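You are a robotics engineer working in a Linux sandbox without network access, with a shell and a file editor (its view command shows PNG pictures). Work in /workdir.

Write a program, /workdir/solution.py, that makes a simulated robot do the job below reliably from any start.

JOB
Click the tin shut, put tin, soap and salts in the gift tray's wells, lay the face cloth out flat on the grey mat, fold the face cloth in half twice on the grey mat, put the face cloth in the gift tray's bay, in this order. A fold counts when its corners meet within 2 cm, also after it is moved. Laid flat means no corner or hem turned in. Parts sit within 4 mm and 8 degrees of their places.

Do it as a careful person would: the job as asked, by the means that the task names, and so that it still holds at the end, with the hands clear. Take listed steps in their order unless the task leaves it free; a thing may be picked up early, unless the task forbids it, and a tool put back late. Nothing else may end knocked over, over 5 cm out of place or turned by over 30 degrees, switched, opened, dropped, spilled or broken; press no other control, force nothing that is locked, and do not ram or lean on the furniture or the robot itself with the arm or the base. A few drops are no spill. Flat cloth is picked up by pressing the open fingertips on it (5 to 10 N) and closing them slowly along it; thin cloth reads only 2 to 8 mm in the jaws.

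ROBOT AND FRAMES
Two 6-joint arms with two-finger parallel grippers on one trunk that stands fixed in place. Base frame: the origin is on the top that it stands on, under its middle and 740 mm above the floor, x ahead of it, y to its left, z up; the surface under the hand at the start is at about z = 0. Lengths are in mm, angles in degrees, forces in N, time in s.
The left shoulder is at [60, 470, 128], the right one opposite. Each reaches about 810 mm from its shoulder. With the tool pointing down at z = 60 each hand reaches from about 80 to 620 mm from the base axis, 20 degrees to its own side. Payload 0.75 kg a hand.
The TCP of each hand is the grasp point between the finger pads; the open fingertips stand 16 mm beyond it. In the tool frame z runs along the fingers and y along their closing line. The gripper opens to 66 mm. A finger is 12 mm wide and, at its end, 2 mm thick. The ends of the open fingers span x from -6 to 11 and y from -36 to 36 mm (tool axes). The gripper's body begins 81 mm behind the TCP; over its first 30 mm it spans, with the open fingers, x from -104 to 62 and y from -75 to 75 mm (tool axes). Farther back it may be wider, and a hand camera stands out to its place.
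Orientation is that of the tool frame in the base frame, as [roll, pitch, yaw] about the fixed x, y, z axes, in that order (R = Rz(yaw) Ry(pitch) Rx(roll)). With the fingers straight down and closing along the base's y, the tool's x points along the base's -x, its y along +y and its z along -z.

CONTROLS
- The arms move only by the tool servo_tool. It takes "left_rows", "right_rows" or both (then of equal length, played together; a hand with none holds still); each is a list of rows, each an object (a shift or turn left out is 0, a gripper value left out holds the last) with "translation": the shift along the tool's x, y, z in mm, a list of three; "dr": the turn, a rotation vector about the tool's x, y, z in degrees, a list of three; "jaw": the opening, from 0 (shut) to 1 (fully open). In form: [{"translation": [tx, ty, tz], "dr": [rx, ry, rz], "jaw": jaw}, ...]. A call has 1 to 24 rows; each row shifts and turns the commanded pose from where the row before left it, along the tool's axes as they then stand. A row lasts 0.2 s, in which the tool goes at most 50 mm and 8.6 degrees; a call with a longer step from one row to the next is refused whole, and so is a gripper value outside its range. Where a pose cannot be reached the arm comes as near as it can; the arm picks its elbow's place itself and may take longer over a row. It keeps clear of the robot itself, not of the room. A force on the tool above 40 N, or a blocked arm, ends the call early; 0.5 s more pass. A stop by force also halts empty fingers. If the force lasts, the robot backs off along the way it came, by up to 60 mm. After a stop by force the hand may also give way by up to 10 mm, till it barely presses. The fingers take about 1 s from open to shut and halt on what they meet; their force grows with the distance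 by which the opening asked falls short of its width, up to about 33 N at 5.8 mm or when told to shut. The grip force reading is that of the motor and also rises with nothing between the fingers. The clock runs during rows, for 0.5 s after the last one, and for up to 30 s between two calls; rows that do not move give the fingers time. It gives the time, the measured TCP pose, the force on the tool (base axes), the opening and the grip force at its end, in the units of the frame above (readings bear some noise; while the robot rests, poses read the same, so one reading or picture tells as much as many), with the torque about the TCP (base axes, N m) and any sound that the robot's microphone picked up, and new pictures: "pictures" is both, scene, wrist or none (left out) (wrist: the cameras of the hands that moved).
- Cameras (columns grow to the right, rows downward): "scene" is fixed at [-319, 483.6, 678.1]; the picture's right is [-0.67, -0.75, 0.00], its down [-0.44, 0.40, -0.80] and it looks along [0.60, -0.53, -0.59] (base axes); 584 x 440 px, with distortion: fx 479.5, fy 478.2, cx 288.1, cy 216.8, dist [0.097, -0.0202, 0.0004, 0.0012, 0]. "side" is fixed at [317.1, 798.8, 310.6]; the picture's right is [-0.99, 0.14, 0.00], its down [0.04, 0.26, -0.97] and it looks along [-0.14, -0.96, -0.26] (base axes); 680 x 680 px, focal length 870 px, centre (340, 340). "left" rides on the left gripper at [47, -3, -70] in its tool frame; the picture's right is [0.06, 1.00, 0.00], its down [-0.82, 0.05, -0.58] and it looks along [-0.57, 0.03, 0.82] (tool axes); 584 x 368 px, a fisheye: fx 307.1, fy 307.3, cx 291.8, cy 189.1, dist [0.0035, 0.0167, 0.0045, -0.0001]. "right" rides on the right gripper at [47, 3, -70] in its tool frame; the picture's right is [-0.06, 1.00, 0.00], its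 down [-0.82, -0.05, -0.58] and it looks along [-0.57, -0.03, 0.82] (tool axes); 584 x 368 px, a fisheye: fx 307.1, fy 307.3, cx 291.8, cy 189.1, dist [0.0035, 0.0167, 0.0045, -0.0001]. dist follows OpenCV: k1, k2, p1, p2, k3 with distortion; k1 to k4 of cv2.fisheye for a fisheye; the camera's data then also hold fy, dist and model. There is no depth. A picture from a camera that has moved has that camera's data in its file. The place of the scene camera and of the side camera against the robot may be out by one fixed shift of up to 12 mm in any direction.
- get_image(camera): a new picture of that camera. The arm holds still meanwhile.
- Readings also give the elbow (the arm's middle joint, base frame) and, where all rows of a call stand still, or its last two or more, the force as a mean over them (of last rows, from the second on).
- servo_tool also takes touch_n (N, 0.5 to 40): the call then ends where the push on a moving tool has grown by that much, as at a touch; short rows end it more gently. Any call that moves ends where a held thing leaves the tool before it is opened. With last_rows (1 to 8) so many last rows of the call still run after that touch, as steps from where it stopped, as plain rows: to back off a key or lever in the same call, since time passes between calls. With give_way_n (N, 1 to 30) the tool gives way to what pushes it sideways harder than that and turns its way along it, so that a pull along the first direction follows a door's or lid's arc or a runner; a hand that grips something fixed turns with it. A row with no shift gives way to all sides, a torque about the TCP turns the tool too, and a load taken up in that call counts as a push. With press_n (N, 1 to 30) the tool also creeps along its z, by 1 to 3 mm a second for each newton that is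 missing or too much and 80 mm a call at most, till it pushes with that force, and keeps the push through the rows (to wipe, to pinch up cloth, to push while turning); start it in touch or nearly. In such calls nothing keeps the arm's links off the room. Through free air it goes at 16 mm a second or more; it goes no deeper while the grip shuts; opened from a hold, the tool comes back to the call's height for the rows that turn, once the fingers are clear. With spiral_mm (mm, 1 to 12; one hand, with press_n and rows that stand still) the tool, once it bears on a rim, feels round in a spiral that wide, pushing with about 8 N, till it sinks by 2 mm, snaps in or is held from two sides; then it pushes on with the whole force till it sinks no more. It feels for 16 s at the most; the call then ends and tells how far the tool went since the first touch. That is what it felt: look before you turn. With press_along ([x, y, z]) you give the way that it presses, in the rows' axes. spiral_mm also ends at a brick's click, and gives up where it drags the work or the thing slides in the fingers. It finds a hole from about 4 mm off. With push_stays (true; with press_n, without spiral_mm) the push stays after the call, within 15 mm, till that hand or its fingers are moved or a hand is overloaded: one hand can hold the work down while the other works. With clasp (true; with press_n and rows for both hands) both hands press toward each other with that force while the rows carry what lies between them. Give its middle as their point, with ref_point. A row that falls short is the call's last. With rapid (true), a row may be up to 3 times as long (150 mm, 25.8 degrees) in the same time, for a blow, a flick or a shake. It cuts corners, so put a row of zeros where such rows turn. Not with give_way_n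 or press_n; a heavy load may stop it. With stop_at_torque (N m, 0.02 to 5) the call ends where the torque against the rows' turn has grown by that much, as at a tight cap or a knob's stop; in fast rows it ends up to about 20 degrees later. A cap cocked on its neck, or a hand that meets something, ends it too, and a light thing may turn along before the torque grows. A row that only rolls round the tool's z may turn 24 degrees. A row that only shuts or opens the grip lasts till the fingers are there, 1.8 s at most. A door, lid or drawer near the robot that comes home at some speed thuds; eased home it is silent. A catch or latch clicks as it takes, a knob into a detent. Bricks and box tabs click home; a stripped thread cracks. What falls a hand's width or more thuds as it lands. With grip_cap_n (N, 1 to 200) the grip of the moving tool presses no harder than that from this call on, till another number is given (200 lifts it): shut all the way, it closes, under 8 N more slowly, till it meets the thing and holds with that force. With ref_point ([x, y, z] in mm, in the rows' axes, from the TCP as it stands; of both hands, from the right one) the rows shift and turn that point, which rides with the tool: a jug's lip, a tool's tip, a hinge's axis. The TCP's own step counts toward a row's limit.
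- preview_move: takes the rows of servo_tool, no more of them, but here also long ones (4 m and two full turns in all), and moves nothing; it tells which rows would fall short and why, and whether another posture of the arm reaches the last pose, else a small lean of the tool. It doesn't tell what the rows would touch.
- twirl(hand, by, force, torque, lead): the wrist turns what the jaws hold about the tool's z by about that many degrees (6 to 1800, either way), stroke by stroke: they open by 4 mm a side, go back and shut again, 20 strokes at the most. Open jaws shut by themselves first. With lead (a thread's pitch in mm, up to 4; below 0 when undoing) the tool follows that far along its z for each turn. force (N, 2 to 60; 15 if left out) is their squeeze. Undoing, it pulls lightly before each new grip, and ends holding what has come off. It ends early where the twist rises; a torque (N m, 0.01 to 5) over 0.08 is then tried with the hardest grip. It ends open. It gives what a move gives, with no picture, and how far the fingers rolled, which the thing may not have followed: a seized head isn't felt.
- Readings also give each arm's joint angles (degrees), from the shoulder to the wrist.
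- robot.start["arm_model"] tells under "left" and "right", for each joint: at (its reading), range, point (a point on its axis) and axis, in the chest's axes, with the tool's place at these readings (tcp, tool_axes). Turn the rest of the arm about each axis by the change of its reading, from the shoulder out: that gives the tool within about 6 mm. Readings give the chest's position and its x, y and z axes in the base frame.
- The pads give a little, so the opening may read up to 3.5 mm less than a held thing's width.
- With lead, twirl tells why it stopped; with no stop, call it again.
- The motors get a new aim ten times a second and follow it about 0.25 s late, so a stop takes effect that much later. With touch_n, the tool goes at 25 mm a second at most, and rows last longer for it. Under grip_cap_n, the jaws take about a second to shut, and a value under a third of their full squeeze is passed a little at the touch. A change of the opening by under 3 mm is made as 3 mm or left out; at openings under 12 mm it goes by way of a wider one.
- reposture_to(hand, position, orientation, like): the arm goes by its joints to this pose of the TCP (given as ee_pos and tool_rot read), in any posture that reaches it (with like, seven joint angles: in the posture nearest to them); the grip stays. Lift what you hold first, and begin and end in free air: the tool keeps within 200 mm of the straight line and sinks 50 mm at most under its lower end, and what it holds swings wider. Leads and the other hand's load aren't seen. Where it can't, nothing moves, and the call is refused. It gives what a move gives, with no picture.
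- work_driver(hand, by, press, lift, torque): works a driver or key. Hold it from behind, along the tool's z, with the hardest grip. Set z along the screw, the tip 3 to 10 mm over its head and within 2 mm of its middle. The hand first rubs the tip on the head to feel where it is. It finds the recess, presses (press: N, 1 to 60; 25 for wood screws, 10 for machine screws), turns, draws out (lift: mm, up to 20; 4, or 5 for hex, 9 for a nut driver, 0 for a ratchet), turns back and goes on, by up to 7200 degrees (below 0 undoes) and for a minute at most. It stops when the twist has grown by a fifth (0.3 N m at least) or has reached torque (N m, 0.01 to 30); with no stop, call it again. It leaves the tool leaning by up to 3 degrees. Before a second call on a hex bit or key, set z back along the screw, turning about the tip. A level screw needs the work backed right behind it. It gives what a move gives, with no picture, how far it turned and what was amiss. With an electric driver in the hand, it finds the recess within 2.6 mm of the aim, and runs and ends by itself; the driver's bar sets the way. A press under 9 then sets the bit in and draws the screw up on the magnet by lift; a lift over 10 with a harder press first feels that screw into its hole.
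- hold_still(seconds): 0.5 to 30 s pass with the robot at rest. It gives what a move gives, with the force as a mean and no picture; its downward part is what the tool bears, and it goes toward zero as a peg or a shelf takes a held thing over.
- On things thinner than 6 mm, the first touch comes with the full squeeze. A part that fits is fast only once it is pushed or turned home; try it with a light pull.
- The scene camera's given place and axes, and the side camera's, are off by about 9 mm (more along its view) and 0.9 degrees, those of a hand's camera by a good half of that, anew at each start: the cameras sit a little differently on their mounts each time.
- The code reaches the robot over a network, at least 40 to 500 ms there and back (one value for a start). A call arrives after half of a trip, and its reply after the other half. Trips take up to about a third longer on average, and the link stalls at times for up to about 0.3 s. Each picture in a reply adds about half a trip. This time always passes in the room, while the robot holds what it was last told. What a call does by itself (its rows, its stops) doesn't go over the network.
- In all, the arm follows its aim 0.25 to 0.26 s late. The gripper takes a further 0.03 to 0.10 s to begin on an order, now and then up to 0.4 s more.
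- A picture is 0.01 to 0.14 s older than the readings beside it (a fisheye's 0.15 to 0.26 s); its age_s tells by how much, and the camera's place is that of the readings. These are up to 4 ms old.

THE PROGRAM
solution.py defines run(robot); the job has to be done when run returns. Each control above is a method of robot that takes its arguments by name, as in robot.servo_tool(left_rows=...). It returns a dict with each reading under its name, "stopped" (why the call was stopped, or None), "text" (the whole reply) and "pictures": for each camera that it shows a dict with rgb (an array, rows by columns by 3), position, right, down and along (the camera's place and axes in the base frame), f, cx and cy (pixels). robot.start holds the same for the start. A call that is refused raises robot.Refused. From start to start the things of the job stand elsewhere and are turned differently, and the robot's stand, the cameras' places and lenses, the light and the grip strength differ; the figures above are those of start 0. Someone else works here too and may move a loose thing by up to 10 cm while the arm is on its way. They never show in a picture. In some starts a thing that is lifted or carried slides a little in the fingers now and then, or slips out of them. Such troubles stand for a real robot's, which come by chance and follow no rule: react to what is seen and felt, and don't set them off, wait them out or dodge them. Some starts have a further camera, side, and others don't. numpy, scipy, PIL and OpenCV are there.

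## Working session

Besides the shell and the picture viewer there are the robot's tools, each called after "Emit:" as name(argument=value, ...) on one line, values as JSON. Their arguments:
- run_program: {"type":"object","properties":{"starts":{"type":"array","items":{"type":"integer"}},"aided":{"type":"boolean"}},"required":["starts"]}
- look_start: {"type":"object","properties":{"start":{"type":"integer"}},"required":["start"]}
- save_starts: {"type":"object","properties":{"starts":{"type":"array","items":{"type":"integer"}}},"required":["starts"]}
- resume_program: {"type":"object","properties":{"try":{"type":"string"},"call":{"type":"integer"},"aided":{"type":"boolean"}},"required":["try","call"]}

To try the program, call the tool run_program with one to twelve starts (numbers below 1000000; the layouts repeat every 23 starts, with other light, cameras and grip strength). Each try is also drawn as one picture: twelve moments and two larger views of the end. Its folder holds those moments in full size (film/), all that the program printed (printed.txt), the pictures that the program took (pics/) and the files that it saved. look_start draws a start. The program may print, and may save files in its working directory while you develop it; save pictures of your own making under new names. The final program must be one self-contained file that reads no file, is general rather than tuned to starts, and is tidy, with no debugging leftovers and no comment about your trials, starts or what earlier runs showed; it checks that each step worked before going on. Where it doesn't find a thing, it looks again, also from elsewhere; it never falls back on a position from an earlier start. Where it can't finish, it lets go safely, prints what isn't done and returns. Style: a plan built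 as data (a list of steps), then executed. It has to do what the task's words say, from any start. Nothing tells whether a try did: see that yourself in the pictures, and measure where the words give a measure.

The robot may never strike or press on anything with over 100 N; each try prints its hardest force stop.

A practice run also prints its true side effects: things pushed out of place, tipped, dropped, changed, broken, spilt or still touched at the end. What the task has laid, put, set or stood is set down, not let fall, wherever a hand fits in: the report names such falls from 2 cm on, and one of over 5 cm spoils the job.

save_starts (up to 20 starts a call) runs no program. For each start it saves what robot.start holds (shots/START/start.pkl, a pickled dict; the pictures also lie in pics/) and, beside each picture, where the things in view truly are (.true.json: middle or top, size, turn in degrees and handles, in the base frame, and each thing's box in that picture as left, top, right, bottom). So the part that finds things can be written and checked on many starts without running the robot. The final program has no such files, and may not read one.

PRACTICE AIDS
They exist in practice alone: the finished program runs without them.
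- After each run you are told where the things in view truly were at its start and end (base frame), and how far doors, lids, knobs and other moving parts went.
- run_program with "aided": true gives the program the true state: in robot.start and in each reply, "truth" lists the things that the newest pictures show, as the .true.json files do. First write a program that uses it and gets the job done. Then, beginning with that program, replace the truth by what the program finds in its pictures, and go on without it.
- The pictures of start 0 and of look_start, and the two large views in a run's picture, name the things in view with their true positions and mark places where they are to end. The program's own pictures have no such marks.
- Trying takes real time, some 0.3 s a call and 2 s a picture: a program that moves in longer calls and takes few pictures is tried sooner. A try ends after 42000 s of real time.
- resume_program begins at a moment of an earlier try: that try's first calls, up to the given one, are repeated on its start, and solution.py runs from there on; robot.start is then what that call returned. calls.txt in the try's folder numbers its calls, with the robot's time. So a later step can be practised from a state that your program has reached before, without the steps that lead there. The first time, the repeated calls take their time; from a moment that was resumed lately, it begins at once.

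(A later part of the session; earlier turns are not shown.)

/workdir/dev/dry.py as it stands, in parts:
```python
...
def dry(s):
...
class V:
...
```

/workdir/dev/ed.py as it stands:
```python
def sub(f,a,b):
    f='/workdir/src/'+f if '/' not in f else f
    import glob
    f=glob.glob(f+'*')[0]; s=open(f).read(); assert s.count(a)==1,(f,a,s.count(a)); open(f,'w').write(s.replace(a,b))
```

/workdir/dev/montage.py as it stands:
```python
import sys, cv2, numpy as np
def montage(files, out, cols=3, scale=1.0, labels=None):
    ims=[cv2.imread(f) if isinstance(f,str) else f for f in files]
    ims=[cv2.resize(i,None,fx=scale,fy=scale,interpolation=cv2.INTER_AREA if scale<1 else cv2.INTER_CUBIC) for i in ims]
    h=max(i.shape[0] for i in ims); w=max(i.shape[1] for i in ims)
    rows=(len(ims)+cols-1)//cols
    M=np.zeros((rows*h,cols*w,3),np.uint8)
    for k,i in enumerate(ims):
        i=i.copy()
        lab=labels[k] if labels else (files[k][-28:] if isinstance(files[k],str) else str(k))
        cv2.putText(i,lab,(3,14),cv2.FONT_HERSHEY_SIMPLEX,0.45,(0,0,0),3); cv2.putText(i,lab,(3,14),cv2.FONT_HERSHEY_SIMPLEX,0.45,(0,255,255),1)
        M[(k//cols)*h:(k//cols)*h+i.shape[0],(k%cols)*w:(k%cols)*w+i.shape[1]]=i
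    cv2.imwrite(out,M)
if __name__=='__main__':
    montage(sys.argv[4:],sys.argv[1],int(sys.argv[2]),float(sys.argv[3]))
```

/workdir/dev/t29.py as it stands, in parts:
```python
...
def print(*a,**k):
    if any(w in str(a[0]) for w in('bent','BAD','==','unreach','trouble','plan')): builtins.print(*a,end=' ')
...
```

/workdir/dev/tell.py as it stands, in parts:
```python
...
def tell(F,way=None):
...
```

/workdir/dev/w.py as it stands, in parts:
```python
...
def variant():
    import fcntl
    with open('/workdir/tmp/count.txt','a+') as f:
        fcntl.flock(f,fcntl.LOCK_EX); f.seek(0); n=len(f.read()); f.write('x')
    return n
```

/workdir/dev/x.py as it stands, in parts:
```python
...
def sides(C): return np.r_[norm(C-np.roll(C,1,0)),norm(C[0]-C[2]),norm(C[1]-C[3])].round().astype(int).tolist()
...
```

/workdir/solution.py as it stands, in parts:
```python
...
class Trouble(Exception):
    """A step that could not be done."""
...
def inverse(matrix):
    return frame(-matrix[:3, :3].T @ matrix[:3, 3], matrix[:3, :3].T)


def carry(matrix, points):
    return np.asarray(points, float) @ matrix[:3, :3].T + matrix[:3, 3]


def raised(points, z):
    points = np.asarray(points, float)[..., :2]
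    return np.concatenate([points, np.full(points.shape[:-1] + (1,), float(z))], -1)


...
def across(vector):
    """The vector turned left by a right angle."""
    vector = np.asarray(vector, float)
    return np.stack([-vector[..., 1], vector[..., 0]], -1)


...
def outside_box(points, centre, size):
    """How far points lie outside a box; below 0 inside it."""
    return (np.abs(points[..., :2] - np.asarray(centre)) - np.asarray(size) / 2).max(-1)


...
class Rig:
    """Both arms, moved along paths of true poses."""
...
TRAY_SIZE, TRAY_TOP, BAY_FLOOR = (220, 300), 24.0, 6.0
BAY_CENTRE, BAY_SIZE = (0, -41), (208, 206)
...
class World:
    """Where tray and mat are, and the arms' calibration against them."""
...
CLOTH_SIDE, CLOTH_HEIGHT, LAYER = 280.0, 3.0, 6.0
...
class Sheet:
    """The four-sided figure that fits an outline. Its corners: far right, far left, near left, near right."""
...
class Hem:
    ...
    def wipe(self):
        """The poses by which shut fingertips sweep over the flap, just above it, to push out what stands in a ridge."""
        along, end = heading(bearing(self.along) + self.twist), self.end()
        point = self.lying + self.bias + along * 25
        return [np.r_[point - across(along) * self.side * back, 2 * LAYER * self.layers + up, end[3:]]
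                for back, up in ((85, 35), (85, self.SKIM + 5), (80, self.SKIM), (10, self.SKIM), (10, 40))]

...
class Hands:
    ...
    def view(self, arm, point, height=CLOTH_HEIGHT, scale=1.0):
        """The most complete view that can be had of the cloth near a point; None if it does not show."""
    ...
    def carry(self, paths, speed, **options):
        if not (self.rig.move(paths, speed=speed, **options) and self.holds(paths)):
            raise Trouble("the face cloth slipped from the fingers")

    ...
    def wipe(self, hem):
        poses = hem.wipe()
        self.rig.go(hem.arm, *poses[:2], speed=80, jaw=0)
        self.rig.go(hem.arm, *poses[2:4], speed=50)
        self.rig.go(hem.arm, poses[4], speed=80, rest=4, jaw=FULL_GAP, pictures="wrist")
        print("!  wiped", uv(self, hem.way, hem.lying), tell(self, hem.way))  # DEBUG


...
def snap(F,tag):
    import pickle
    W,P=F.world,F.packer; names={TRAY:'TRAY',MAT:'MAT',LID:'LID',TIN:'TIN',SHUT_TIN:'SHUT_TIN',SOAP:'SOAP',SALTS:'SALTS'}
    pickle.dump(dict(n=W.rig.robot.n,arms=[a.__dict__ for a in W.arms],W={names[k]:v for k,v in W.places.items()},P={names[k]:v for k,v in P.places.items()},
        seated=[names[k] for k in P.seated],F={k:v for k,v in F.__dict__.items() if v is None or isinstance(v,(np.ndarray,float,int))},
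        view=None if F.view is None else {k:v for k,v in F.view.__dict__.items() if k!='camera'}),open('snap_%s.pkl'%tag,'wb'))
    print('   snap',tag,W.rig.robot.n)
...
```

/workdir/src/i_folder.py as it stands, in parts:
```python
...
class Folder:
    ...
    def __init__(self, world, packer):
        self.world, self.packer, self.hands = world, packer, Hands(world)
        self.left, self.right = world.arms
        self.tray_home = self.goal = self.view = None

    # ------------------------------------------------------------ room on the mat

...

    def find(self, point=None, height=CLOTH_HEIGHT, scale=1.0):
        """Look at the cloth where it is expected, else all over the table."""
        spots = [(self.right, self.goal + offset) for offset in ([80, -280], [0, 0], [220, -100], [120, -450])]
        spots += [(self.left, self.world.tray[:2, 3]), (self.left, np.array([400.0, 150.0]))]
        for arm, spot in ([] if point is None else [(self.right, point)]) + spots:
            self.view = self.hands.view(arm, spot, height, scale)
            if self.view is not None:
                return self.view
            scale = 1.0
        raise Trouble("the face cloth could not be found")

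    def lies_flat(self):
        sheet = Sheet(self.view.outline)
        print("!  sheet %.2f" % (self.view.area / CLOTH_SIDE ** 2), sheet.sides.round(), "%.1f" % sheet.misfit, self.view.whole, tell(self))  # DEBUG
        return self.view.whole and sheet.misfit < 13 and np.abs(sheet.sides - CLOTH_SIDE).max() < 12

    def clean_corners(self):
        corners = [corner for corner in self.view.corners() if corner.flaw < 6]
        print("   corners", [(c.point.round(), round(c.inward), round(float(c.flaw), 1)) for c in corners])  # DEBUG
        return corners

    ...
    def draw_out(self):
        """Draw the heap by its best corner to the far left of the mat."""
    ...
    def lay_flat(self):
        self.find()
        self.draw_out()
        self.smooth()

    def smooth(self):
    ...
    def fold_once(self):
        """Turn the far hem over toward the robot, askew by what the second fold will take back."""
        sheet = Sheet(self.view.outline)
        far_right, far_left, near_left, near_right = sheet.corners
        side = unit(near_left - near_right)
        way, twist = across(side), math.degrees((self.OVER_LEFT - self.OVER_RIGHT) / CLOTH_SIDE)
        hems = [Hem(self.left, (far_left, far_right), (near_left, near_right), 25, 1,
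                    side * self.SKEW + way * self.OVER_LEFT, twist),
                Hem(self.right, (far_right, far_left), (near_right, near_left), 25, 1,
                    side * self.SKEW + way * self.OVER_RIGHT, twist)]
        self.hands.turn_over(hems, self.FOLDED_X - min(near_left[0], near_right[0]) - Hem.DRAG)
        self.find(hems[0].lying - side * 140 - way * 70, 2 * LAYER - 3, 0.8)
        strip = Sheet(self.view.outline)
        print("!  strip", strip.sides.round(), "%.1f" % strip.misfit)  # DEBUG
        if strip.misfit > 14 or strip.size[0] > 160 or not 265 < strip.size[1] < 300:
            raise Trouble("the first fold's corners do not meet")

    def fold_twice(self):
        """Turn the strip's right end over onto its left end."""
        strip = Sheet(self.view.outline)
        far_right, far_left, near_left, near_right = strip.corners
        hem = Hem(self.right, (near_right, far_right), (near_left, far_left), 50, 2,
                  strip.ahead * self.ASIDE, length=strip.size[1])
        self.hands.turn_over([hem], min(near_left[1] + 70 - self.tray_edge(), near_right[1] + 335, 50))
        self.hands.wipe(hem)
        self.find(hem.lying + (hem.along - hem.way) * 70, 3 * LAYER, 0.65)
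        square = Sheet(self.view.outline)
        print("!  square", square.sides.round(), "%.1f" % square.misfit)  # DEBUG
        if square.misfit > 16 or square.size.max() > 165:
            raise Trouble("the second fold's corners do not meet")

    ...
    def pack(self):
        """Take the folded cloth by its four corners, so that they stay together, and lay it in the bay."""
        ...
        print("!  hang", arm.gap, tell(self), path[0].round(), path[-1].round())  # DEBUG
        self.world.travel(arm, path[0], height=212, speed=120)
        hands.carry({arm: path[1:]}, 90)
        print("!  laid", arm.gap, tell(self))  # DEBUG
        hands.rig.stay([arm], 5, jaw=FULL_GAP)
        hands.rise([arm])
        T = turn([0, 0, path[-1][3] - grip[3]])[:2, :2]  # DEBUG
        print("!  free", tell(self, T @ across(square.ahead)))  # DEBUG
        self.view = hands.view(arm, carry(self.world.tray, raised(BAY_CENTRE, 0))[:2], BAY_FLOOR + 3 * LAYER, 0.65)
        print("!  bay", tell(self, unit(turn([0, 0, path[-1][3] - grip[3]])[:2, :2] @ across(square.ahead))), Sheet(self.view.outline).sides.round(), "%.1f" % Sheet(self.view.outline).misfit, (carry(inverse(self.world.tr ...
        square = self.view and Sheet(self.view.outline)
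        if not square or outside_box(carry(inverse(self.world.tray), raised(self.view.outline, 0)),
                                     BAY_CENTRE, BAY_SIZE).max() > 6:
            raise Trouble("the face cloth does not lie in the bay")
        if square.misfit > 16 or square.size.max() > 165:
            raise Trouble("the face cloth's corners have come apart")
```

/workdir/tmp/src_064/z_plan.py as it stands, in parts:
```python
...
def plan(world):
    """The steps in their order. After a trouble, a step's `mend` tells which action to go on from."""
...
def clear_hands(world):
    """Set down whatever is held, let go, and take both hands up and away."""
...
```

```bash
cd /workdir; cat > /tmp/e.py <<'EOF'
exec(open('/workdir/dev/ed.py').read())
sub('i_','''        self.tray_home = self.goal = self.view = None
''','''        self.tray_home = self.goal = self.view = None
        self.folds = 0
''')
sub('i_','''    def clean_corners(self):
''','''    def lies_as_strip(self):
        strip = Sheet(self.view.outline)
        print("!  strip", strip.sides.round(), "%.1f" % strip.misfit)  # DEBUG
        return strip.misfit < 24 and 115 < strip.size[0] < 165 and 260 < strip.size[1] < 310

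    def lies_as_square(self):
        square = Sheet(self.view.outline)
        print("!  square", square.sides.round(), "%.1f" % square.misfit)  # DEBUG
        return square.misfit < 28 and 110 < square.size.min() and square.size.max() < 170

    def lies_in_bay(self):
        outline = carry(inverse(self.world.tray), raised(self.view.outline, 0))
        return np.percentile(outside_box(outline, BAY_CENTRE, BAY_SIZE), 95) < 6

    def next_action(self):
        """Look at the cloth afresh and tell which action its state calls for."""
        self.find(None if self.view is None else self.view.middle, LAYER * 2 ** self.folds - 3)
        if self.folds == 2 and self.lies_as_square():
            return self.put_tray_back if self.lies_in_bay() else self.pack
        if self.folds and self.lies_as_strip():
            return self.fold_twice
        return self.lay_flat

    def clean_corners(self):
''')
sub('i_','''        self.find()
        self.draw_out()
        self.smooth()
''','''        self.folds = 0
        self.find()
        if not self.lies_flat():
            self.draw_out()
        self.smooth()
''')
sub('i_','''        self.find(hems[0].lying - side * 140 - way * 70, 2 * LAYER - 3, 0.8)
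        strip = Sheet(self.view.outline)
        print("!  strip", strip.sides.round(), "%.1f" % strip.misfit)  # DEBUG
        if strip.misfit > 14 or strip.size[0] > 160 or not 265 < strip.size[1] < 300:
''','''        self.folds = 1
        self.find(hems[0].lying - side * 140 - way * 70, 2 * LAYER - 3, 0.8)
        if not self.lies_as_strip():
''')
sub('i_','''        self.hands.wipe(hem)
        self.find(hem.lying + (hem.along - hem.way) * 70, 3 * LAYER, 0.65)
        square = Sheet(self.view.outline)
        print("!  square", square.sides.round(), "%.1f" % square.misfit)  # DEBUG
        if square.misfit > 16 or square.size.max() > 165:
''','''        self.folds = 2
        self.hands.wipe(hem)
        self.find(hem.lying + (hem.along - hem.way) * 70, 3 * LAYER, 0.65)
        if not self.lies_as_square():
''')
s=open('/workdir/src/i_folder.py').read()
a=s.index('        self.view = hands.view(arm, carry(self.world.tray')
s=s[:a]+'''        self.find(carry(self.world.tray, raised(BAY_CENTRE, 0))[:2], BAY_FLOOR + 3 * LAYER, 0.65, arm)
        print("!  bay", tell(self, T @ across(square.ahead)), (carry(inverse(self.world.tray), raised(self.view.middle, 0))[:2] - BAY_CENTRE).round())  # DEBUG
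        if not (self.lies_as_square() and self.lies_in_bay()):
            raise Trouble("the face cloth does not lie folded in the bay")
'''
open('/workdir/src/i_folder.py','w').write(s)
sub('i_','def find(self, point=None, height=CLOTH_HEIGHT, scale=1.0):','def find(self, point=None, height=CLOTH_HEIGHT, scale=1.0, first=None):')
sub('i_','[(self.right, point)]) + spots','[(first or self.right, point)]) + spots')
EOF
python3 /tmp/e.py
cat > dev/e27.py <<'EOF'

def run(robot):
    W=World(Rig(robot)); steps=plan(W); n=variant(); F=steps[6].action.__self__
    print('! V',n)
    for k,step in enumerate(steps):
        try:
            if k>5: snap(F,str(k))
            print('! step',step.name,'%.0f'%W.rig.reply['time_s']) if step.name[:3] in('lay','hav') else 0; step.action()
        except Trouble as e:
            print('! trouble',e)
            if 'meet' not in str(e): break
    clear_hands(W)
ECHO=0
EOF
cat dev/logwrap.py dev/dry.py | head -80; : > tmp/count.txt; dev/build.sh dev/tell.py dev/w.py dev/snap.py src/z_plan.py dev/e27.py; python3 -m pyflakes solution.py 2>/dev/null | head
```

```text
import pickle as _pickle, time as _time
np.set_printoptions(suppress=True, linewidth=200, precision=1)
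class _Log:
    def __init__(s, robot):
        s._r = robot; s.start = robot.start; s.Refused = robot.Refused; s.n = 0
        s.f = open('log.pkl', 'wb'); s.t0 = _time.time(); s.note(dict(name='start', kw={}, out=robot.start))
    def note(s, rec):
        _pickle.dump(rec, s.f); s.f.flush()
    def __getattr__(s, name):
        def call(**kw):
            out = getattr(s._r, name)(**kw); s.n += 1; s._last = out
            s.note(dict(name=name, kw=kw, out=out, wall=_time.time() - s.t0))
            if name != 'preview_move' and 'time_s' in out:
                line = '#%d t%.1f w%.0f' % (s.n, out['time_s'], _time.time() - s.t0)
                for h in ('left', 'right'):
                    if h + '_rows' in kw:
                        line += ' %s %s F%s g%.1f/%.0f' % (h[0].upper(), np.array(out[h + '_ee_pos']), np.array(out[h + '_ft_force']).round(0), out[h + '_finger_gap'], out[h + '_grasp_force'])
                extra = [l for l in out['text'].split('\n') if l and not l.startswith(('time_s', 'left_', 'right_', 'chest', 'left joints', 'right joints'))]
                print(line, list(out.get('pictures') or {}) or '', ' | '.join(extra)[:260], flush=True)
            else:
                print('#%d' % s.n, name, kw.get('camera', ''), flush=True)
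            return out
        return call
def truth(reply, name):
    return next((t for t in reply.get('truth', []) if t['name'] == name), None)
_run = run
def run(robot):
    import sys, traceback
    real = sys.stdout; sys.stdout = open('trace.txt', 'w', buffering=1); log = _Log(robot)
    try:
        return _run(log)
    except BaseException:
        traceback.print_exc(file=sys.stdout); raise
    finally:
        sys.stdout.close(); sys.stdout = real
        print('wall %.0f s' % (_time.time() - log.t0), '|', ' / '.join(l.strip() for l in open('trace.txt') if l.startswith('!'))[:int(globals().get("ECHO",1500))])
# dry run of an experiment's geometry: dry.py files... ; poses are only checked, nothing is simulated
exec(open('/workdir/dev/lib.py').read())
for f in sys.argv[1:]: exec(compile(open(f).read(),f,'exec'))
def dry(s):
    st=pickle.load(open(f'/workdir/shots/{s}/start.pkl','rb')); T={}
    for f in glob.glob(f'/workdir/shots/{s}/pics/*.true.json'):
        for t in json.load(open(f))['things']: T[t['name']]=t
    rig=Rig(FakeRobot(st)); W=World(rig); t=T["gift tray's bay"]
    W.places={TRAY:flat_frame(*t['top'][:2],t['yaw'])@flat_frame(0,41,0),MAT:flat_frame(*T['grey mat']['top'][:2],0)}
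    def play(tracks,jaw=None,pictures=None,**o):
        for a,tr in tracks.items():
            bad=[p.round() for p in tr if p is not None and not(W.can_stand(a,p,5) and W.headroom(p)>2)]
            if bad: print('  BAD',a.side,len(bad),bad[0],a.reaches(bad[0]),round(W.headroom(bad[0])))
            for p in tr:
                if p is not None: a.goal=p
            a.gap=8.; a.grip=20
        return True
    rig.play=play
    for a in W.arms: a.pose=(lambda a=a:a.goal); a.goal=W.rest_pose(a)
    P=Packer(W); F=Folder(W,P)
    def slide(p): W.places[TRAY]=frame(raised(p-W.tray[:2,3],0))@W.tray
    P.slide_tray=slide; F.make_room(); return F
class V:
    def __init__(s,c,size):
        q=box_corners(c,size); s.outline=np.vstack([line_edge(a,b,2)[:,:2] for a,b in zip(q,np.roll(q,-1,0))]); s.whole=True; s.middle=np.array(c); s.area=size[0]*size[1]
```

```bash
cd /workdir; head -30 dev/lib.py; grep -l "dry(" dev/*.py; cat dev/t47.py | head -40
```

```text
import os
if os.path.exists('/workdir/tmp/m1.png'): os.remove('/workdir/tmp/m1.png')
import sys,glob,pickle,json; sys.path.insert(0,'/workdir/dev')
for _f in sorted(glob.glob('/workdir/src/[a-y]_*.py')): exec(compile(open(_f).read(),_f,'exec'))
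from montage import montage
np.set_printoptions(suppress=True,linewidth=200,precision=2)
def rundir(n): return glob.glob('/workdir/runs/%03d_*'%n)[0] if isinstance(n,int) else n
def load(n):
    L=[]
    with open(rundir(n)+'/log.pkl','rb') as f:
        while True:
            try: L.append(pickle.load(f))
            except EOFError: break
    return L[0] if isinstance(L[0],list) else L
def truth(reply,name): return next((t for t in reply.get('truth',[]) if t['name']==name),None)
def bgr(a): return np.ascontiguousarray(a[...,::-1])
class FakeRobot:
    def __init__(s,start): s.start=start
def read_cal(path):
    return eval([l for l in open(path+'/trace.txt') if l.startswith('CAL')][-1][4:])
def cam_of(L,k,side,cal):
    arm=Arm(side,L[0]['out']); o,m=cal[side[0].upper()]; arm.offsets=np.array(o); arm.mount=np.array(m); arm.update(L[k]['out'])
    c=Camera(L[k]['out']['pictures'][side]); c.place=arm.true_tool()@arm.mount; return c
def draw_view(v,im=None):
    c=v.camera; im=bgr(c.rgb).copy() if im is None else im
    for p,o in zip(c.pixels(raised(v.outline,3)),v.open): 
        x,y=np.round(p).astype(int)
        if 0<=y<im.shape[0] and 0<=x<im.shape[1]: im[y,x]=(0,255,0) if o else (0,0,255)
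    for k in v.corners():
        a,b=np.round(c.pixels(raised([k.point,k.inside(30)],3))).astype(int); cv2.line(im,tuple(a),tuple(b),(255,0,0),1); cv2.putText(im,'%.1f'%k.flaw,tuple(a),0,.45,(255,255,255),1)
dev/dry.py
dev/t27.py
dev/t28.py
dev/t29.py
exec(open('/workdir/dev/lib.py').read())
L=load('/workdir/runs/050_start72'); a,b=[Camera(L[k]['out']['pictures']['right']) for k in (104,105)]
darker = cv2.GaussianBlur(brightness(a.rgb) - brightness(b.rgb), (0, 0), 1.5) > 30
hidden = ndimage.binary_dilation(ndimage.binary_opening(darker, iterations=2), iterations=4)
ims=[bgr(a.rgb),bgr(b.rgb)]; b.rgb=np.where(hidden[...,None],a.rgb,b.rgb); v=ClothView(b); ims+=[draw_view(v),cv2.cvtColor(np.clip(pinkness(b.rgb)*500,0,255).astype(np.uint8),cv2.COLOR_GRAY2BGR)]
montage(ims,'/workdir/tmp/m1.png',2,1.0)
print(Sheet(v.outline).misfit, v.whole)
```

```bash
cd /workdir; cat > dev/t59.py <<'EOF'
# dry run of folds and pack on all saved layouts
import sys; sys.argv=sys.argv[:1]
exec(open('/workdir/dev/dry.py').read())
tell=lambda *a:''; uv=lambda *a:''
import builtins; P0=builtins.print
def print(*a,**k):
    if a and isinstance(a[0],str) and a[0].startswith(('!  plan','  BAD','! unr')) : P0('  ',*a)
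for s in range(20):
    F=dry(s); H=F.hands; P0('layout',s,F.goal.round())
    H.sight_corner=lambda hem,c,l:c
    F.packer.find_tray=lambda:None
    class CV:
        def corner_near(s,c,l): return c
    H.close_view=lambda *a:CV()
    st=[V((220,F.goal[1]),(140,280)),V((220,F.goal[1]+70-55),(140,140)),V(carry(F.world.tray,raised(BAY_CENTRE,0))[:2],(140,140))]
    def find(*a,**k): F.view=st.pop(0)
    F.find=find; F.view=V(F.goal,(280,280))
    try: F.fold_once(); F.fold_twice(); F.pack()
    except Trouble as e: P0('   trouble',e)
EOF
time python3 dev/t59.py 2>&1 | tail -90
```

```text
layout 0 [ 215. -169.]
   !  plan 50 [(16, 45, 4), (0, 45, 8)] 
   !  plan 26 [(0, 45, 4)] 
layout 1 [ 215. -136.]
   !  plan 50 [(8, 45, 4), (4, 45, 8)] 
   !  plan 50 [(0, 45, 8)] 
layout 2 [ 215. -136.]
   !  plan 50 [(8, 45, 4), (4, 45, 8)] 
   !  plan 10 [(0, 40, 12)] 
layout 3 [ 215. -184.]
   !  plan 50 [(20, 45, 4), (0, 45, 8)] 
   !  plan 10 [(0, 45, 4)] 
layout 4 [ 215. -184.]
   !  plan 50 [(20, 45, 4), (0, 45, 8)] 
   !  plan 10 [(0, 45, 4)] 
layout 5 [215. -86.]
   !  plan 50 [(4, 45, 4), (8, 45, 8)] 
   !  plan 47 [(0, 35, 4)] 
layout 6 [ 215. -136.]
   !  plan 50 [(8, 45, 4), (4, 45, 8)] 
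   !  plan 48 [(0, 45, 8)] 
     BAD right 1 [199. -95.  50. 183.   9. -45.] True -4
layout 7 [ 215. -184.]
   !  plan 50 [(20, 45, 4), (0, 45, 8)] 
   !  plan 10 [(0, 45, 4)] 
layout 8 [ 215. -150.]
   !  plan 50 [(12, 45, 4), (0, 45, 8)] 
   !  plan 27 [(0, 45, 12)] 
layout 9 [ 215. -184.]
   !  plan 50 [(20, 45, 4), (0, 45, 8)] 
   !  plan 10 [(0, 45, 4)] 
layout 10 [ 215. -136.]
   !  plan 50 [(8, 45, 4), (4, 45, 8)] 
   !  plan 31 [(0, 45, 16)] 
layout 11 [ 215. -184.]
   !  plan 50 [(20, 45, 4), (0, 45, 8)] 
   !  plan 11 [(0, 45, 4)] 
layout 12 [ 215. -184.]
   !  plan 50 [(20, 45, 4), (0, 45, 8)] 
   !  plan 10 [(0, 45, 4)] 
layout 13 [ 215. -184.]
   !  plan 50 [(20, 45, 4), (0, 45, 8)] 
   !  plan 10 [(0, 45, 4)] 
layout 14 [ 215. -136.]
   !  plan 50 [(8, 45, 4), (4, 45, 8)] 
   !  plan 27 [(0, 45, 16)] 
layout 15 [ 215. -136.]
   !  plan 50 [(8, 45, 4), (4, 45, 8)] 
   !  plan 27 [(0, 45, 16)] 
layout 16 [ 215. -136.]
   !  plan 50 [(8, 45, 4), (4, 45, 8)] 
   !  plan 10 [(0, 40, 12)] 
layout 17 [ 215. -184.]
   !  plan 50 [(20, 45, 4), (0, 45, 8)] 
   !  plan 11 [(0, 45, 4)] 
layout 18 [ 215. -150.]
   !  plan 50 [(12, 45, 4), (0, 45, 8)] 
   !  plan 10 [(0, 45, 16)] 
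layout 19 [ 171. -150.]
   !  plan 94 [(12, 45, 4), (0, 45, 8)] 
   !  plan 10 [(0, 45, 16)] 
real	0m24.979s
user	0m24.107s
sys	0m0.207s
```

Emit:
run_program(starts=[163,165,178,166,167,175,180,161,164,169,171,174], aided=true)

```text
start 163: the program ran to its end; ended at 206 s after 92 calls; force stops 0; side effects: none; picture: runs/065_start163/film.png
truly, at the start (base frame, mm): scrub tin middle [237.0, 244.0, 23.0], turned 31.0 degrees; soap bar middle [369.0, 215.0, 20.0], turned 23.0 degrees; bath salt tube middle [322.0, 298.0, 37.0], turned 31.0 degrees; tin lid middle [289.0, 162.0, 12.0], turned 31.0 degrees; face cloth middle [350.0, -419.0, 20.0], its own corners [[304.0, -480.0, 3.0], [398.0, -448.0, 3.0], [419.0, -292.0, 3.0], [246.0, -448.0, 4.0]], 35% lying open; grey mat top [185.0, -110.0, 0.0], turned 90.0 degrees; gift tray's bay top [307.0, 225.0, 6.0], turned 31.0 degrees; gift tray middle [286.0, 260.0, 12.0], turned 31.0 degrees
truly, at the end (base frame, mm): scrub tin middle [173.0, 316.0, 29.0], turned 27.0 degrees; soap bar middle [237.0, 354.0, 28.0], turned 32.0 degrees; bath salt tube middle [322.0, 298.0, 37.0], turned 31.0 degrees; tin lid middle [173.0, 316.0, 44.0], turned 31.0 degrees; face cloth middle [350.0, -419.0, 20.0], its own corners [[304.0, -480.0, 3.0], [398.0, -448.0, 3.0], [419.0, -292.0, 3.0], [246.0, -448.0, 4.0]], 35% lying open; grey mat top [185.0, -110.0, 0.0], turned 90.0 degrees; gift tray's bay top [307.0, 225.0, 6.0], turned 31.0 degrees; gift tray middle [286.0, 260.0, 12.0], turned 31.0 degrees; cotton bud pot middle [675.0, -380.0, 48.0], turned -75.0 degrees; jar candle middle [665.0, -500.0, 45.0], turned -100.0 degrees
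wall 323 s |

start 165: the program ran to its end; ended at 448 s after 196 calls; force stops 0; side effects: none; picture: runs/065_start165/film.png
truly, at the start (base frame, mm): scrub tin middle [204.0, 263.0, 23.0], turned -86.0 degrees; soap bar middle [118.0, 158.0, 20.0], turned -94.0 degrees; bath salt tube middle [213.0, 163.0, 37.0], turned -86.0 degrees; tin lid middle [108.0, 254.0, 12.0], turned -86.0 degrees; face cloth middle [310.0, -505.0, 20.0], its own corners [[286.0, -575.0, 4.0], [364.0, -515.0, 3.0], [335.0, -363.0, 3.0], [205.0, -560.0, 4.0]], 35% lying open; grey mat top [185.0, -210.0, 0.0], turned 90.0 degrees; gift tray's bay top [155.0, 209.0, 6.0], turned -86.0 degrees; gift tray middle [196.0, 212.0, 12.0], turned -86.0 degrees
truly, at the end (base frame, mm): scrub tin middle [298.0, 288.0, 29.0], turned -88.0 degrees; soap bar middle [302.0, 214.0, 28.0], turned -86.0 degrees; bath salt tube middle [307.0, 144.0, 37.0], turned -86.0 degrees; tin lid middle [298.0, 288.0, 44.0], turned -86.0 degrees; face cloth middle [164.0, 211.0, 22.0], its own corners [[99.0, 268.0, 30.0], [99.0, 277.0, 17.0], [111.0, 281.0, 14.0], [98.0, 271.0, 9.0]], 25% lying open; grey mat top [185.0, -210.0, 0.0], turned 90.0 degrees; gift tray's bay top [155.0, 209.0, 6.0], turned -86.0 degrees; gift tray middle [196.0, 212.0, 12.0], turned -86.0 degrees; cotton bud pot middle [675.0, -480.0, 48.0], turned -75.0 degrees
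wall 1086 s |

start 178: the program ran to its end; ended at 515 s after 229 calls; force stops 0; side effects: none; picture: runs/065_start178/film.png
truly, at the start (base frame, mm): scrub tin middle [308.0, 34.0, 23.0], turned 135.0 degrees; soap bar middle [306.0, 170.0, 20.0], turned 127.0 degrees; bath salt tube middle [236.0, 104.0, 37.0], turned 135.0 degrees; tin lid middle [375.0, 104.0, 12.0], turned 135.0 degrees; face cloth middle [287.0, -554.0, 23.0], its own corners [[284.0, -629.0, 5.0], [332.0, -543.0, 3.0], [251.0, -418.0, 3.0], [218.0, -635.0, 4.0]], 31% lying open; grey mat top [185.0, -210.0, 0.0], turned 90.0 degrees; gift tray's bay top [310.0, 107.0, 6.0], turned 135.0 degrees
truly, at the end (base frame, mm): scrub tin middle [265.0, -40.0, 29.0], turned 132.0 degrees; soap bar middle [211.0, 13.0, 28.0], turned 136.0 degrees; bath salt tube middle [161.0, 59.0, 37.0], turned 143.0 degrees; tin lid middle [265.0, -40.0, 44.0], turned 136.0 degrees; face cloth middle [312.0, 103.0, 21.0], its own corners [[320.0, 195.0, 26.0], [325.0, 202.0, 14.0], [333.0, 191.0, 10.0], [320.0, 182.0, 9.0]], 26% lying open; grey mat top [185.0, -210.0, 0.0], turned 90.0 degrees; gift tray's bay top [318.0, 112.0, 6.0], turned 136.0 degrees; gift tray middle [290.0, 83.0, 12.0], turned 136.0 degrees
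wall 1256 s |

start 166: the program ran to its end; ended at 495 s after 201 calls; force stops 0; side effects: none; picture: runs/065_start166/film.png
truly, at the start (base frame, mm): scrub tin middle [288.0, 172.0, 23.0], turned 105.0 degrees; soap bar middle [354.0, 290.0, 20.0], turned 97.0 degrees; bath salt tube middle [261.0, 268.0, 37.0], turned 105.0 degrees; tin lid middle [381.0, 198.0, 12.0], turned 105.0 degrees; face cloth middle [271.0, -333.0, 21.0], its own corners [[260.0, -407.0, 5.0], [327.0, -338.0, 3.0], [285.0, -192.0, 3.0], [178.0, -399.0, 5.0]], 35% lying open; grey mat top [185.0, -60.0, 0.0], turned 90.0 degrees; gift tray's bay top [327.0, 233.0, 6.0], turned 105.0 degrees; gift tray middle [287.0, 223.0, 12.0], turned 105.0 degrees; cotton bud pot middle [675.0, -330.0, 48.0], turned -75.0 degrees
truly, at the end (base frame, mm): scrub tin middle [202.0, 131.0, 29.0], turned 102.0 degrees; soap bar middle [182.0, 204.0, 28.0], turned 105.0 degrees; bath salt tube middle [165.0, 270.0, 37.0], turned 104.0 degrees; tin lid middle [202.0, 131.0, 44.0], turned 106.0 degrees; face cloth middle [326.0, 220.0, 19.0], its own corners [[275.0, 275.0, 32.0], [264.0, 292.0, 26.0], [250.0, 288.0, 22.0], [259.0, 278.0, 10.0]], 27% lying open; grey mat top [185.0, -60.0, 0.0], turned 90.0 degrees; gift tray's bay top [327.0, 233.0, 6.0], turned 105.0 degrees; gift tray middle [287.0, 223.0, 12.0], turned 105.0 degrees; jar candle middle [665.0, -450.0, 45.0], turned -100.0 degrees; cotton bud pot middle [675.0, -330.0, 48.0], turned -75.0 degrees
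wall 1203 s |

start 167: the program ran to its end; ended at 549 s after 215 calls; force stops 0; side effects: none; picture: runs/065_start167/film.png
truly, at the start (base frame, mm): scrub tin middle [285.0, 184.0, 23.0], turned -172.0 degrees; soap bar middle [176.0, 264.0, 20.0], turned 180.0 degrees; bath salt tube middle [186.0, 169.0, 37.0], turned -172.0 degrees; tin lid middle [270.0, 280.0, 12.0], turned -172.0 degrees; face cloth middle [277.0, -406.0, 22.0], its own corners [[249.0, -476.0, 6.0], [329.0, -418.0, 3.0], [301.0, -267.0, 3.0], [179.0, -457.0, 4.0]], 33% lying open; grey mat top [185.0, -110.0, 0.0], turned 90.0 degrees; gift tray's bay top [229.0, 230.0, 6.0], turned -172.0 degrees; gift tray middle [234.0, 189.0, 12.0], turned -172.0 degrees
truly, at the end (base frame, mm): scrub tin middle [314.0, 93.0, 29.0], turned -177.0 degrees; soap bar middle [241.0, 84.0, 28.0], turned -172.0 degrees; bath salt tube middle [173.0, 75.0, 37.0], turned -172.0 degrees; tin lid middle [314.0, 93.0, 44.0], turned -173.0 degrees; face cloth middle [227.0, 224.0, 19.0], its own corners [[174.0, 282.0, 31.0], [152.0, 279.0, 27.0], [161.0, 297.0, 19.0], [154.0, 280.0, 16.0]], 26% lying open; grey mat top [185.0, -110.0, 0.0], turned 90.0 degrees; gift tray's bay top [229.0, 230.0, 6.0], turned -172.0 degrees; gift tray middle [234.0, 189.0, 12.0], turned -172.0 degrees; cotton bud pot middle [675.0, -380.0, 48.0], turned -75.0 degrees; jar candle middle [665.0, -500.0, 45.0], turned -100.0 degrees
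wall 1387 s |

start 175: the program ran to its end; ended at 496 s after 211 calls; force stops 1, the hardest at 53 N; side effects: none; picture: runs/065_start175/film.png
truly, at the start (base frame, mm): scrub tin middle [348.0, 163.0, 23.0], turned 146.0 degrees; soap bar middle [319.0, 296.0, 20.0], turned 138.0 degrees; bath salt tube middle [264.0, 217.0, 37.0], turned 146.0 degrees; tin lid middle [400.0, 245.0, 12.0], turned 146.0 degrees; face cloth middle [315.0, -392.0, 22.0], its own corners [[303.0, -464.0, 8.0], [368.0, -389.0, 3.0], [295.0, -252.0, 3.0], [242.0, -471.0, 4.0]], 33% lying open; grey mat top [185.0, -110.0, 0.0], turned 90.0 degrees; gift tray's bay top [336.0, 235.0, 6.0], turned 146.0 degrees; gift tray middle [313.0, 201.0, 12.0], turned 146.0 degrees
truly, at the end (base frame, mm): scrub tin middle [308.0, 75.0, 29.0], turned 145.0 degrees; soap bar middle [246.0, 118.0, 28.0], turned 146.0 degrees; bath salt tube middle [189.0, 156.0, 37.0], turned 139.0 degrees; tin lid middle [308.0, 75.0, 44.0], turned 147.0 degrees; face cloth middle [337.0, 229.0, 20.0], its own corners [[328.0, 315.0, 29.0], [335.0, 324.0, 21.0], [331.0, 322.0, 15.0], [322.0, 318.0, 9.0]], 26% lying open; grey mat top [185.0, -110.0, 0.0], turned 90.0 degrees; gift tray's bay top [335.0, 234.0, 6.0], turned 146.0 degrees; gift tray middle [312.0, 200.0, 12.0], turned 146.0 degrees; cotton bud pot middle [675.0, -380.0, 48.0], turned -75.0 degrees; jar candle middle [665.0, -500.0, 45.0], turned -100.0 degrees
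wall 1216 s |

start 180: the program ran to its end; ended at 601 s after 227 calls; force stops 1, the hardest at 49 N; side effects: none; picture: runs/065_start180/film.png
truly, at the start (base frame, mm): scrub tin middle [145.0, 180.0, 23.0], turned 111.0 degrees; soap bar middle [197.0, 306.0, 20.0], turned 103.0 degrees; bath salt tube middle [107.0, 272.0, 37.0], turned 111.0 degrees; tin lid middle [235.0, 217.0, 12.0], turned 111.0 degrees; face cloth middle [306.0, -510.0, 22.0], its own corners [[280.0, -579.0, 7.0], [360.0, -519.0, 3.0], [319.0, -368.0, 3.0], [214.0, -569.0, 4.0]], 33% lying open; grey mat top [135.0, -160.0, 0.0], turned 90.0 degrees; gift tray's bay top [176.0, 246.0, 6.0], turned 111.0 degrees; gift tray middle [138.0, 231.0, 12.0], turned 111.0 degrees
truly, at the end (base frame, mm): scrub tin middle [64.0, 130.0, 29.0], turned 109.0 degrees; soap bar middle [37.0, 197.0, 28.0], turned 111.0 degrees; bath salt tube middle [12.0, 264.0, 37.0], turned 111.0 degrees; tin lid middle [64.0, 130.0, 44.0], turned 113.0 degrees; face cloth middle [179.0, 233.0, 18.0], its own corners [[111.0, 288.0, 31.0], [103.0, 296.0, 22.0], [105.0, 296.0, 16.0], [108.0, 284.0, 9.0]], 26% lying open; grey mat top [135.0, -160.0, 0.0], turned 90.0 degrees; gift tray's bay top [176.0, 246.0, 6.0], turned 111.0 degrees; gift tray middle [138.0, 231.0, 12.0], turned 111.0 degrees; cotton bud pot middle [625.0, -430.0, 48.0], turned -75.0 degrees
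wall 1553 s |

start 161: the program ran to its end; ended at 476 s after 192 calls; force stops 0; side effects: none; picture: runs/065_start161/film.png
truly, at the start (base frame, mm): scrub tin middle [314.0, 137.0, 23.0], turned 147.0 degrees; soap bar middle [282.0, 269.0, 20.0], turned 139.0 degrees; bath salt tube middle [228.0, 189.0, 37.0], turned 147.0 degrees; tin lid middle [364.0, 220.0, 12.0], turned 147.0 degrees; face cloth middle [283.0, -546.0, 22.0], its own corners [[252.0, -615.0, 6.0], [335.0, -558.0, 3.0], [316.0, -409.0, 3.0], [188.0, -594.0, 5.0]], 33% lying open; grey mat top [185.0, -160.0, 0.0], turned 90.0 degrees; gift tray's bay top [300.0, 209.0, 6.0], turned 147.0 degrees; gift tray middle [278.0, 174.0, 12.0], turned 147.0 degrees
truly, at the end (base frame, mm): scrub tin middle [278.0, 50.0, 29.0], turned 147.0 degrees; soap bar middle [215.0, 89.0, 28.0], turned 148.0 degrees; bath salt tube middle [157.0, 125.0, 37.0], turned 147.0 degrees; tin lid middle [278.0, 50.0, 44.0], turned 147.0 degrees; face cloth middle [295.0, 202.0, 22.0], its own corners [[283.0, 292.0, 38.0], [287.0, 301.0, 25.0], [292.0, 293.0, 16.0], [288.0, 282.0, 14.0]], 26% lying open; grey mat top [185.0, -160.0, 0.0], turned 90.0 degrees; gift tray's bay top [300.0, 209.0, 6.0], turned 147.0 degrees; gift tray middle [278.0, 174.0, 12.0], turned 147.0 degrees
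wall 1102 s |

start 164: the program ran to its end; ended at 413 s after 186 calls; force stops 0; side effects: none; picture: runs/065_start164/film.png
truly, at the start (base frame, mm): scrub tin middle [267.0, 243.0, 23.0], turned -96.0 degrees; soap bar middle [163.0, 155.0, 20.0], turned -104.0 degrees; bath salt tube middle [259.0, 143.0, 37.0], turned -96.0 degrees; tin lid middle [170.0, 251.0, 12.0], turned -96.0 degrees; face cloth middle [283.0, -552.0, 21.0], its own corners [[271.0, -627.0, 5.0], [336.0, -551.0, 3.0], [285.0, -411.0, 3.0], [194.0, -623.0, 4.0]], 34% lying open; grey mat top [185.0, -210.0, 0.0], turned 90.0 degrees; gift tray's bay top [209.0, 198.0, 6.0], turned -96.0 degrees; gift tray middle [250.0, 194.0, 12.0], turned -96.0 degrees
truly, at the end (base frame, mm): scrub tin middle [361.0, 250.0, 29.0], turned -99.0 degrees; soap bar middle [355.0, 176.0, 28.0], turned -96.0 degrees; bath salt tube middle [347.0, 108.0, 37.0], turned -94.0 degrees; tin lid middle [361.0, 250.0, 44.0], turned -97.0 degrees; face cloth middle [210.0, 202.0, 20.0], its own corners [[156.0, 269.0, 31.0], [156.0, 282.0, 22.0], [159.0, 281.0, 15.0], [154.0, 272.0, 9.0]], 26% lying open; grey mat top [185.0, -210.0, 0.0], turned 90.0 degrees; gift tray's bay top [209.0, 198.0, 6.0], turned -96.0 degrees; gift tray middle [250.0, 194.0, 12.0], turned -96.0 degrees
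wall 1007 s |

start 169: the program ran to its end; ended at 470 s after 214 calls; force stops 0; side effects: none; picture: runs/065_start169/film.png
truly, at the start (base frame, mm): scrub tin middle [213.0, 35.0, 23.0], turned 41.0 degrees; soap bar middle [349.0, 29.0, 20.0], turned 33.0 degrees; bath salt tube middle [287.0, 102.0, 37.0], turned 41.0 degrees; tin lid middle [279.0, -37.0, 12.0], turned 41.0 degrees; face cloth middle [294.0, -451.0, 21.0], its own corners [[263.0, -521.0, 5.0], [346.0, -465.0, 3.0], [330.0, -313.0, 3.0], [199.0, -499.0, 6.0]], 34% lying open; grey mat top [185.0, -160.0, 0.0], turned 90.0 degrees; gift tray's bay top [286.0, 28.0, 6.0], turned 41.0 degrees; cotton bud pot middle [675.0, -430.0, 48.0], turned -75.0 degrees; jar candle middle [665.0, -550.0, 45.0], turned -100.0 degrees
truly, at the end (base frame, mm): scrub tin middle [138.0, 110.0, 29.0], turned 33.0 degrees; soap bar middle [198.0, 156.0, 28.0], turned 38.0 degrees; bath salt tube middle [251.0, 199.0, 37.0], turned 26.0 degrees; tin lid middle [138.0, 110.0, 44.0], turned 34.0 degrees; face cloth middle [295.0, 35.0, 21.0], its own corners [[219.0, 46.0, 31.0], [199.0, 55.0, 21.0], [201.0, 48.0, 14.0], [213.0, 54.0, 9.0]], 26% lying open; grey mat top [185.0, -160.0, 0.0], turned 90.0 degrees; gift tray's bay top [282.0, 36.0, 6.0], turned 38.0 degrees; gift tray middle [257.0, 68.0, 12.0], turned 38.0 degrees; cotton bud pot middle [675.0, -430.0, 48.0], turned -75.0 degrees
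wall 1154 s |

start 171: the program ran to its end; ended at 553 s after 213 calls; force stops 0; side effects: none; picture: runs/065_start171/film.png
truly, at the start (base frame, mm): scrub tin middle [221.0, 225.0, 23.0], turned -9.0 degrees; soap bar middle [304.0, 118.0, 20.0], turned -17.0 degrees; bath salt tube middle [321.0, 212.0, 37.0], turned -9.0 degrees; tin lid middle [209.0, 129.0, 12.0], turned -9.0 degrees; face cloth middle [302.0, -391.0, 21.0], its own corners [[282.0, -464.0, 8.0], [356.0, -397.0, 3.0], [315.0, -250.0, 3.0], [216.0, -455.0, 5.0]], 33% lying open; grey mat top [185.0, -110.0, 0.0], turned 90.0 degrees; gift tray's bay top [263.0, 165.0, 6.0], turned -9.0 degrees; gift tray middle [269.0, 206.0, 12.0], turned -9.0 degrees
truly, at the end (base frame, mm): scrub tin middle [218.0, 320.0, 29.0], turned -14.0 degrees; soap bar middle [291.0, 310.0, 28.0], turned -8.0 degrees; bath salt tube middle [360.0, 300.0, 37.0], turned -8.0 degrees; tin lid middle [218.0, 320.0, 44.0], turned -9.0 degrees; face cloth middle [269.0, 162.0, 21.0], its own corners [[215.0, 232.0, 42.0], [217.0, 245.0, 31.0], [219.0, 244.0, 24.0], [225.0, 232.0, 16.0]], 25% lying open; grey mat top [185.0, -110.0, 0.0], turned 90.0 degrees; gift tray's bay top [263.0, 165.0, 6.0], turned -9.0 degrees; gift tray middle [269.0, 206.0, 12.0], turned -9.0 degrees; cotton bud pot middle [675.0, -380.0, 48.0], turned -75.0 degrees
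wall 1380 s |

start 174: the program ran to its end; ended at 491 s after 219 calls; force stops 0; side effects: none; picture: runs/065_start174/film.png
truly, at the start (base frame, mm): scrub tin middle [195.0, 181.0, 23.0], turned 40.0 degrees; soap bar middle [330.0, 170.0, 20.0], turned 32.0 degrees; bath salt tube middle [271.0, 246.0, 37.0], turned 40.0 degrees; tin lid middle [258.0, 107.0, 12.0], turned 40.0 degrees; face cloth middle [306.0, -482.0, 23.0], its own corners [[293.0, -555.0, 7.0], [358.0, -481.0, 3.0], [296.0, -343.0, 3.0], [228.0, -554.0, 4.0]], 32% lying open; grey mat top [185.0, -210.0, 0.0], turned 90.0 degrees; gift tray's bay top [267.0, 171.0, 6.0], turned 40.0 degrees; gift tray middle [241.0, 203.0, 12.0], turned 40.0 degrees
truly, at the end (base frame, mm): scrub tin middle [121.0, 243.0, 29.0], turned 36.0 degrees; soap bar middle [178.0, 290.0, 28.0], turned 40.0 degrees; bath salt tube middle [231.0, 333.0, 37.0], turned 39.0 degrees; tin lid middle [121.0, 243.0, 44.0], turned 40.0 degrees; face cloth middle [276.0, 163.0, 19.0], its own corners [[193.0, 189.0, 31.0], [179.0, 182.0, 23.0], [184.0, 189.0, 17.0], [191.0, 179.0, 11.0]], 26% lying open; grey mat top [185.0, -210.0, 0.0], turned 90.0 degrees; gift tray's bay top [267.0, 171.0, 6.0], turned 40.0 degrees; gift tray middle [241.0, 203.0, 12.0], turned 40.0 degrees; cotton bud pot middle [675.0, -480.0, 48.0], turned -75.0 degrees
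wall 1164 s |
```

```bash
cd /workdir; T=free,bay python3 dev/t48.py 65; grep '^!' runs/065_start163/trace.txt; for s in 175 180; do grep -n -i 'force' runs/065_start$s/trace.txt | cut -c1-330 | head -5; done
```

```text
start variant         | fold1 R(s,x) L(s,x) | max c0-c1 | c2-c3 | mov-lie  z0 || bay max ...
161                 |  9   7   4 -11 || 14: -14   2 |  3   9 | -4   4 z22 || 19: -10   1 | 11  -2 |  6  -8 z38 || 19: -10   1 | 11  -2 |  6  -8 z38
163                 |                trouble the salts did not go into the well
164                 |  9   7   4 -11 || 14: -14   2 |  5   9 | -4   4 z24 || 13: -13   1 |  9   4 | -1  -0 z31 || 13: -13   1 |  9   4 | -1  -0 z31
165                 | 12   6   8 -20 || 18:  -9  -2 |  7  15 | -7  -2 z23 || 18:  -9  -1 |  9  14 | -3  -6 z30 || 18:  -9  -1 |  9  14 | -3  -6 z30
166                 | 11   9   8  -8 || 33: -23   6 |  7   7 | -7  22 z23 || 28: -19   7 | 11  -7 | -3  15 z32 || 28: -19   7 | 11  -7 | -3  15 z32
167                 | 18  15  11 -15 || 20:  -1  16 | 13  12 | -9   6 z23 || 22:  -1  22 | 15  10 | -9   4 z31 || 22:  -1  22 | 15  10 | -9   4 z31
169                 |  6   4   2  -5 || 26: -23  11 |  3   4 | -5  14 z30 || 22: -20   9 |  4 -13 | -2   1 z31 || 22: -20   9 |  4 -13 | -2   1 z31
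171                 | 11   8   4 -13 || 16: -16   2 |  6  11 | -4   2 z29 || 15: -14   0 | 12  -8 |  0  -6 z42 || 15: -14   0 | 12  -8 |  0  -6 z42
174                 | 16  12   8 -17 || 20:  -6  11 | 10  14 |  0   8 z24 || 16:  -4  16 | 12   1 |  2  -0 z31 || 16:  -4  16 | 12   1 |  2  -0 z31
175                 |  8   8   8  -9 || 17: -11   3 |  9   6 |  3  10 z23 || 14: -12  -1 |  8   5 |  2   3 z29 || 14: -12  -1 |  8   5 |  2   3 z29
178                 | 11   8   4 -14 || 14: -12   2 |  6  12 | -2   2 z22 || 21:  -9   2 | 16   4 |  6 -10 z26 || 21:  -9   2 | 16   4 |  6 -10 z26
180                 | 12  10   7 -10 || 16: -10   7 |  8  10 | -2   8 z23 || 13: -10   4 | 12   2 |  2   2 z31 || 13: -10   4 | 12   2 |  2   2 z31
! V 10
!  sits the tin 0.98 [-0.3  1.3  0.7] -0.0
!  sits the soap 0.94 [-0.5 -0.3 -0.2] 1.1
! again the salts
! again the salts
! again the salts
! again the salts
! again the salts
! again the salts
! trouble the salts did not go into the well
283:#158 t383.5 w738 R [ 193.1 -267.5   17.6] F[0. 2. 2.] g50.2/0  stops so far: 1, the hardest at 53 N | stopped in row 8 (right hand): the force on the tool passed its limit at 53 N (the readings are from after the stop); the commanded pose is now the measured one
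324:#183 t506.3 w1089 R [ 191.6 -282.    18.5] F[0. 1. 2.] g49.0/0  stops so far: 1, the hardest at 49 N | stopped in row 8 (right hand): the force on the tool passed its limit at 49 N (the readings are from after the stop); the commanded pose is now the measured one
```

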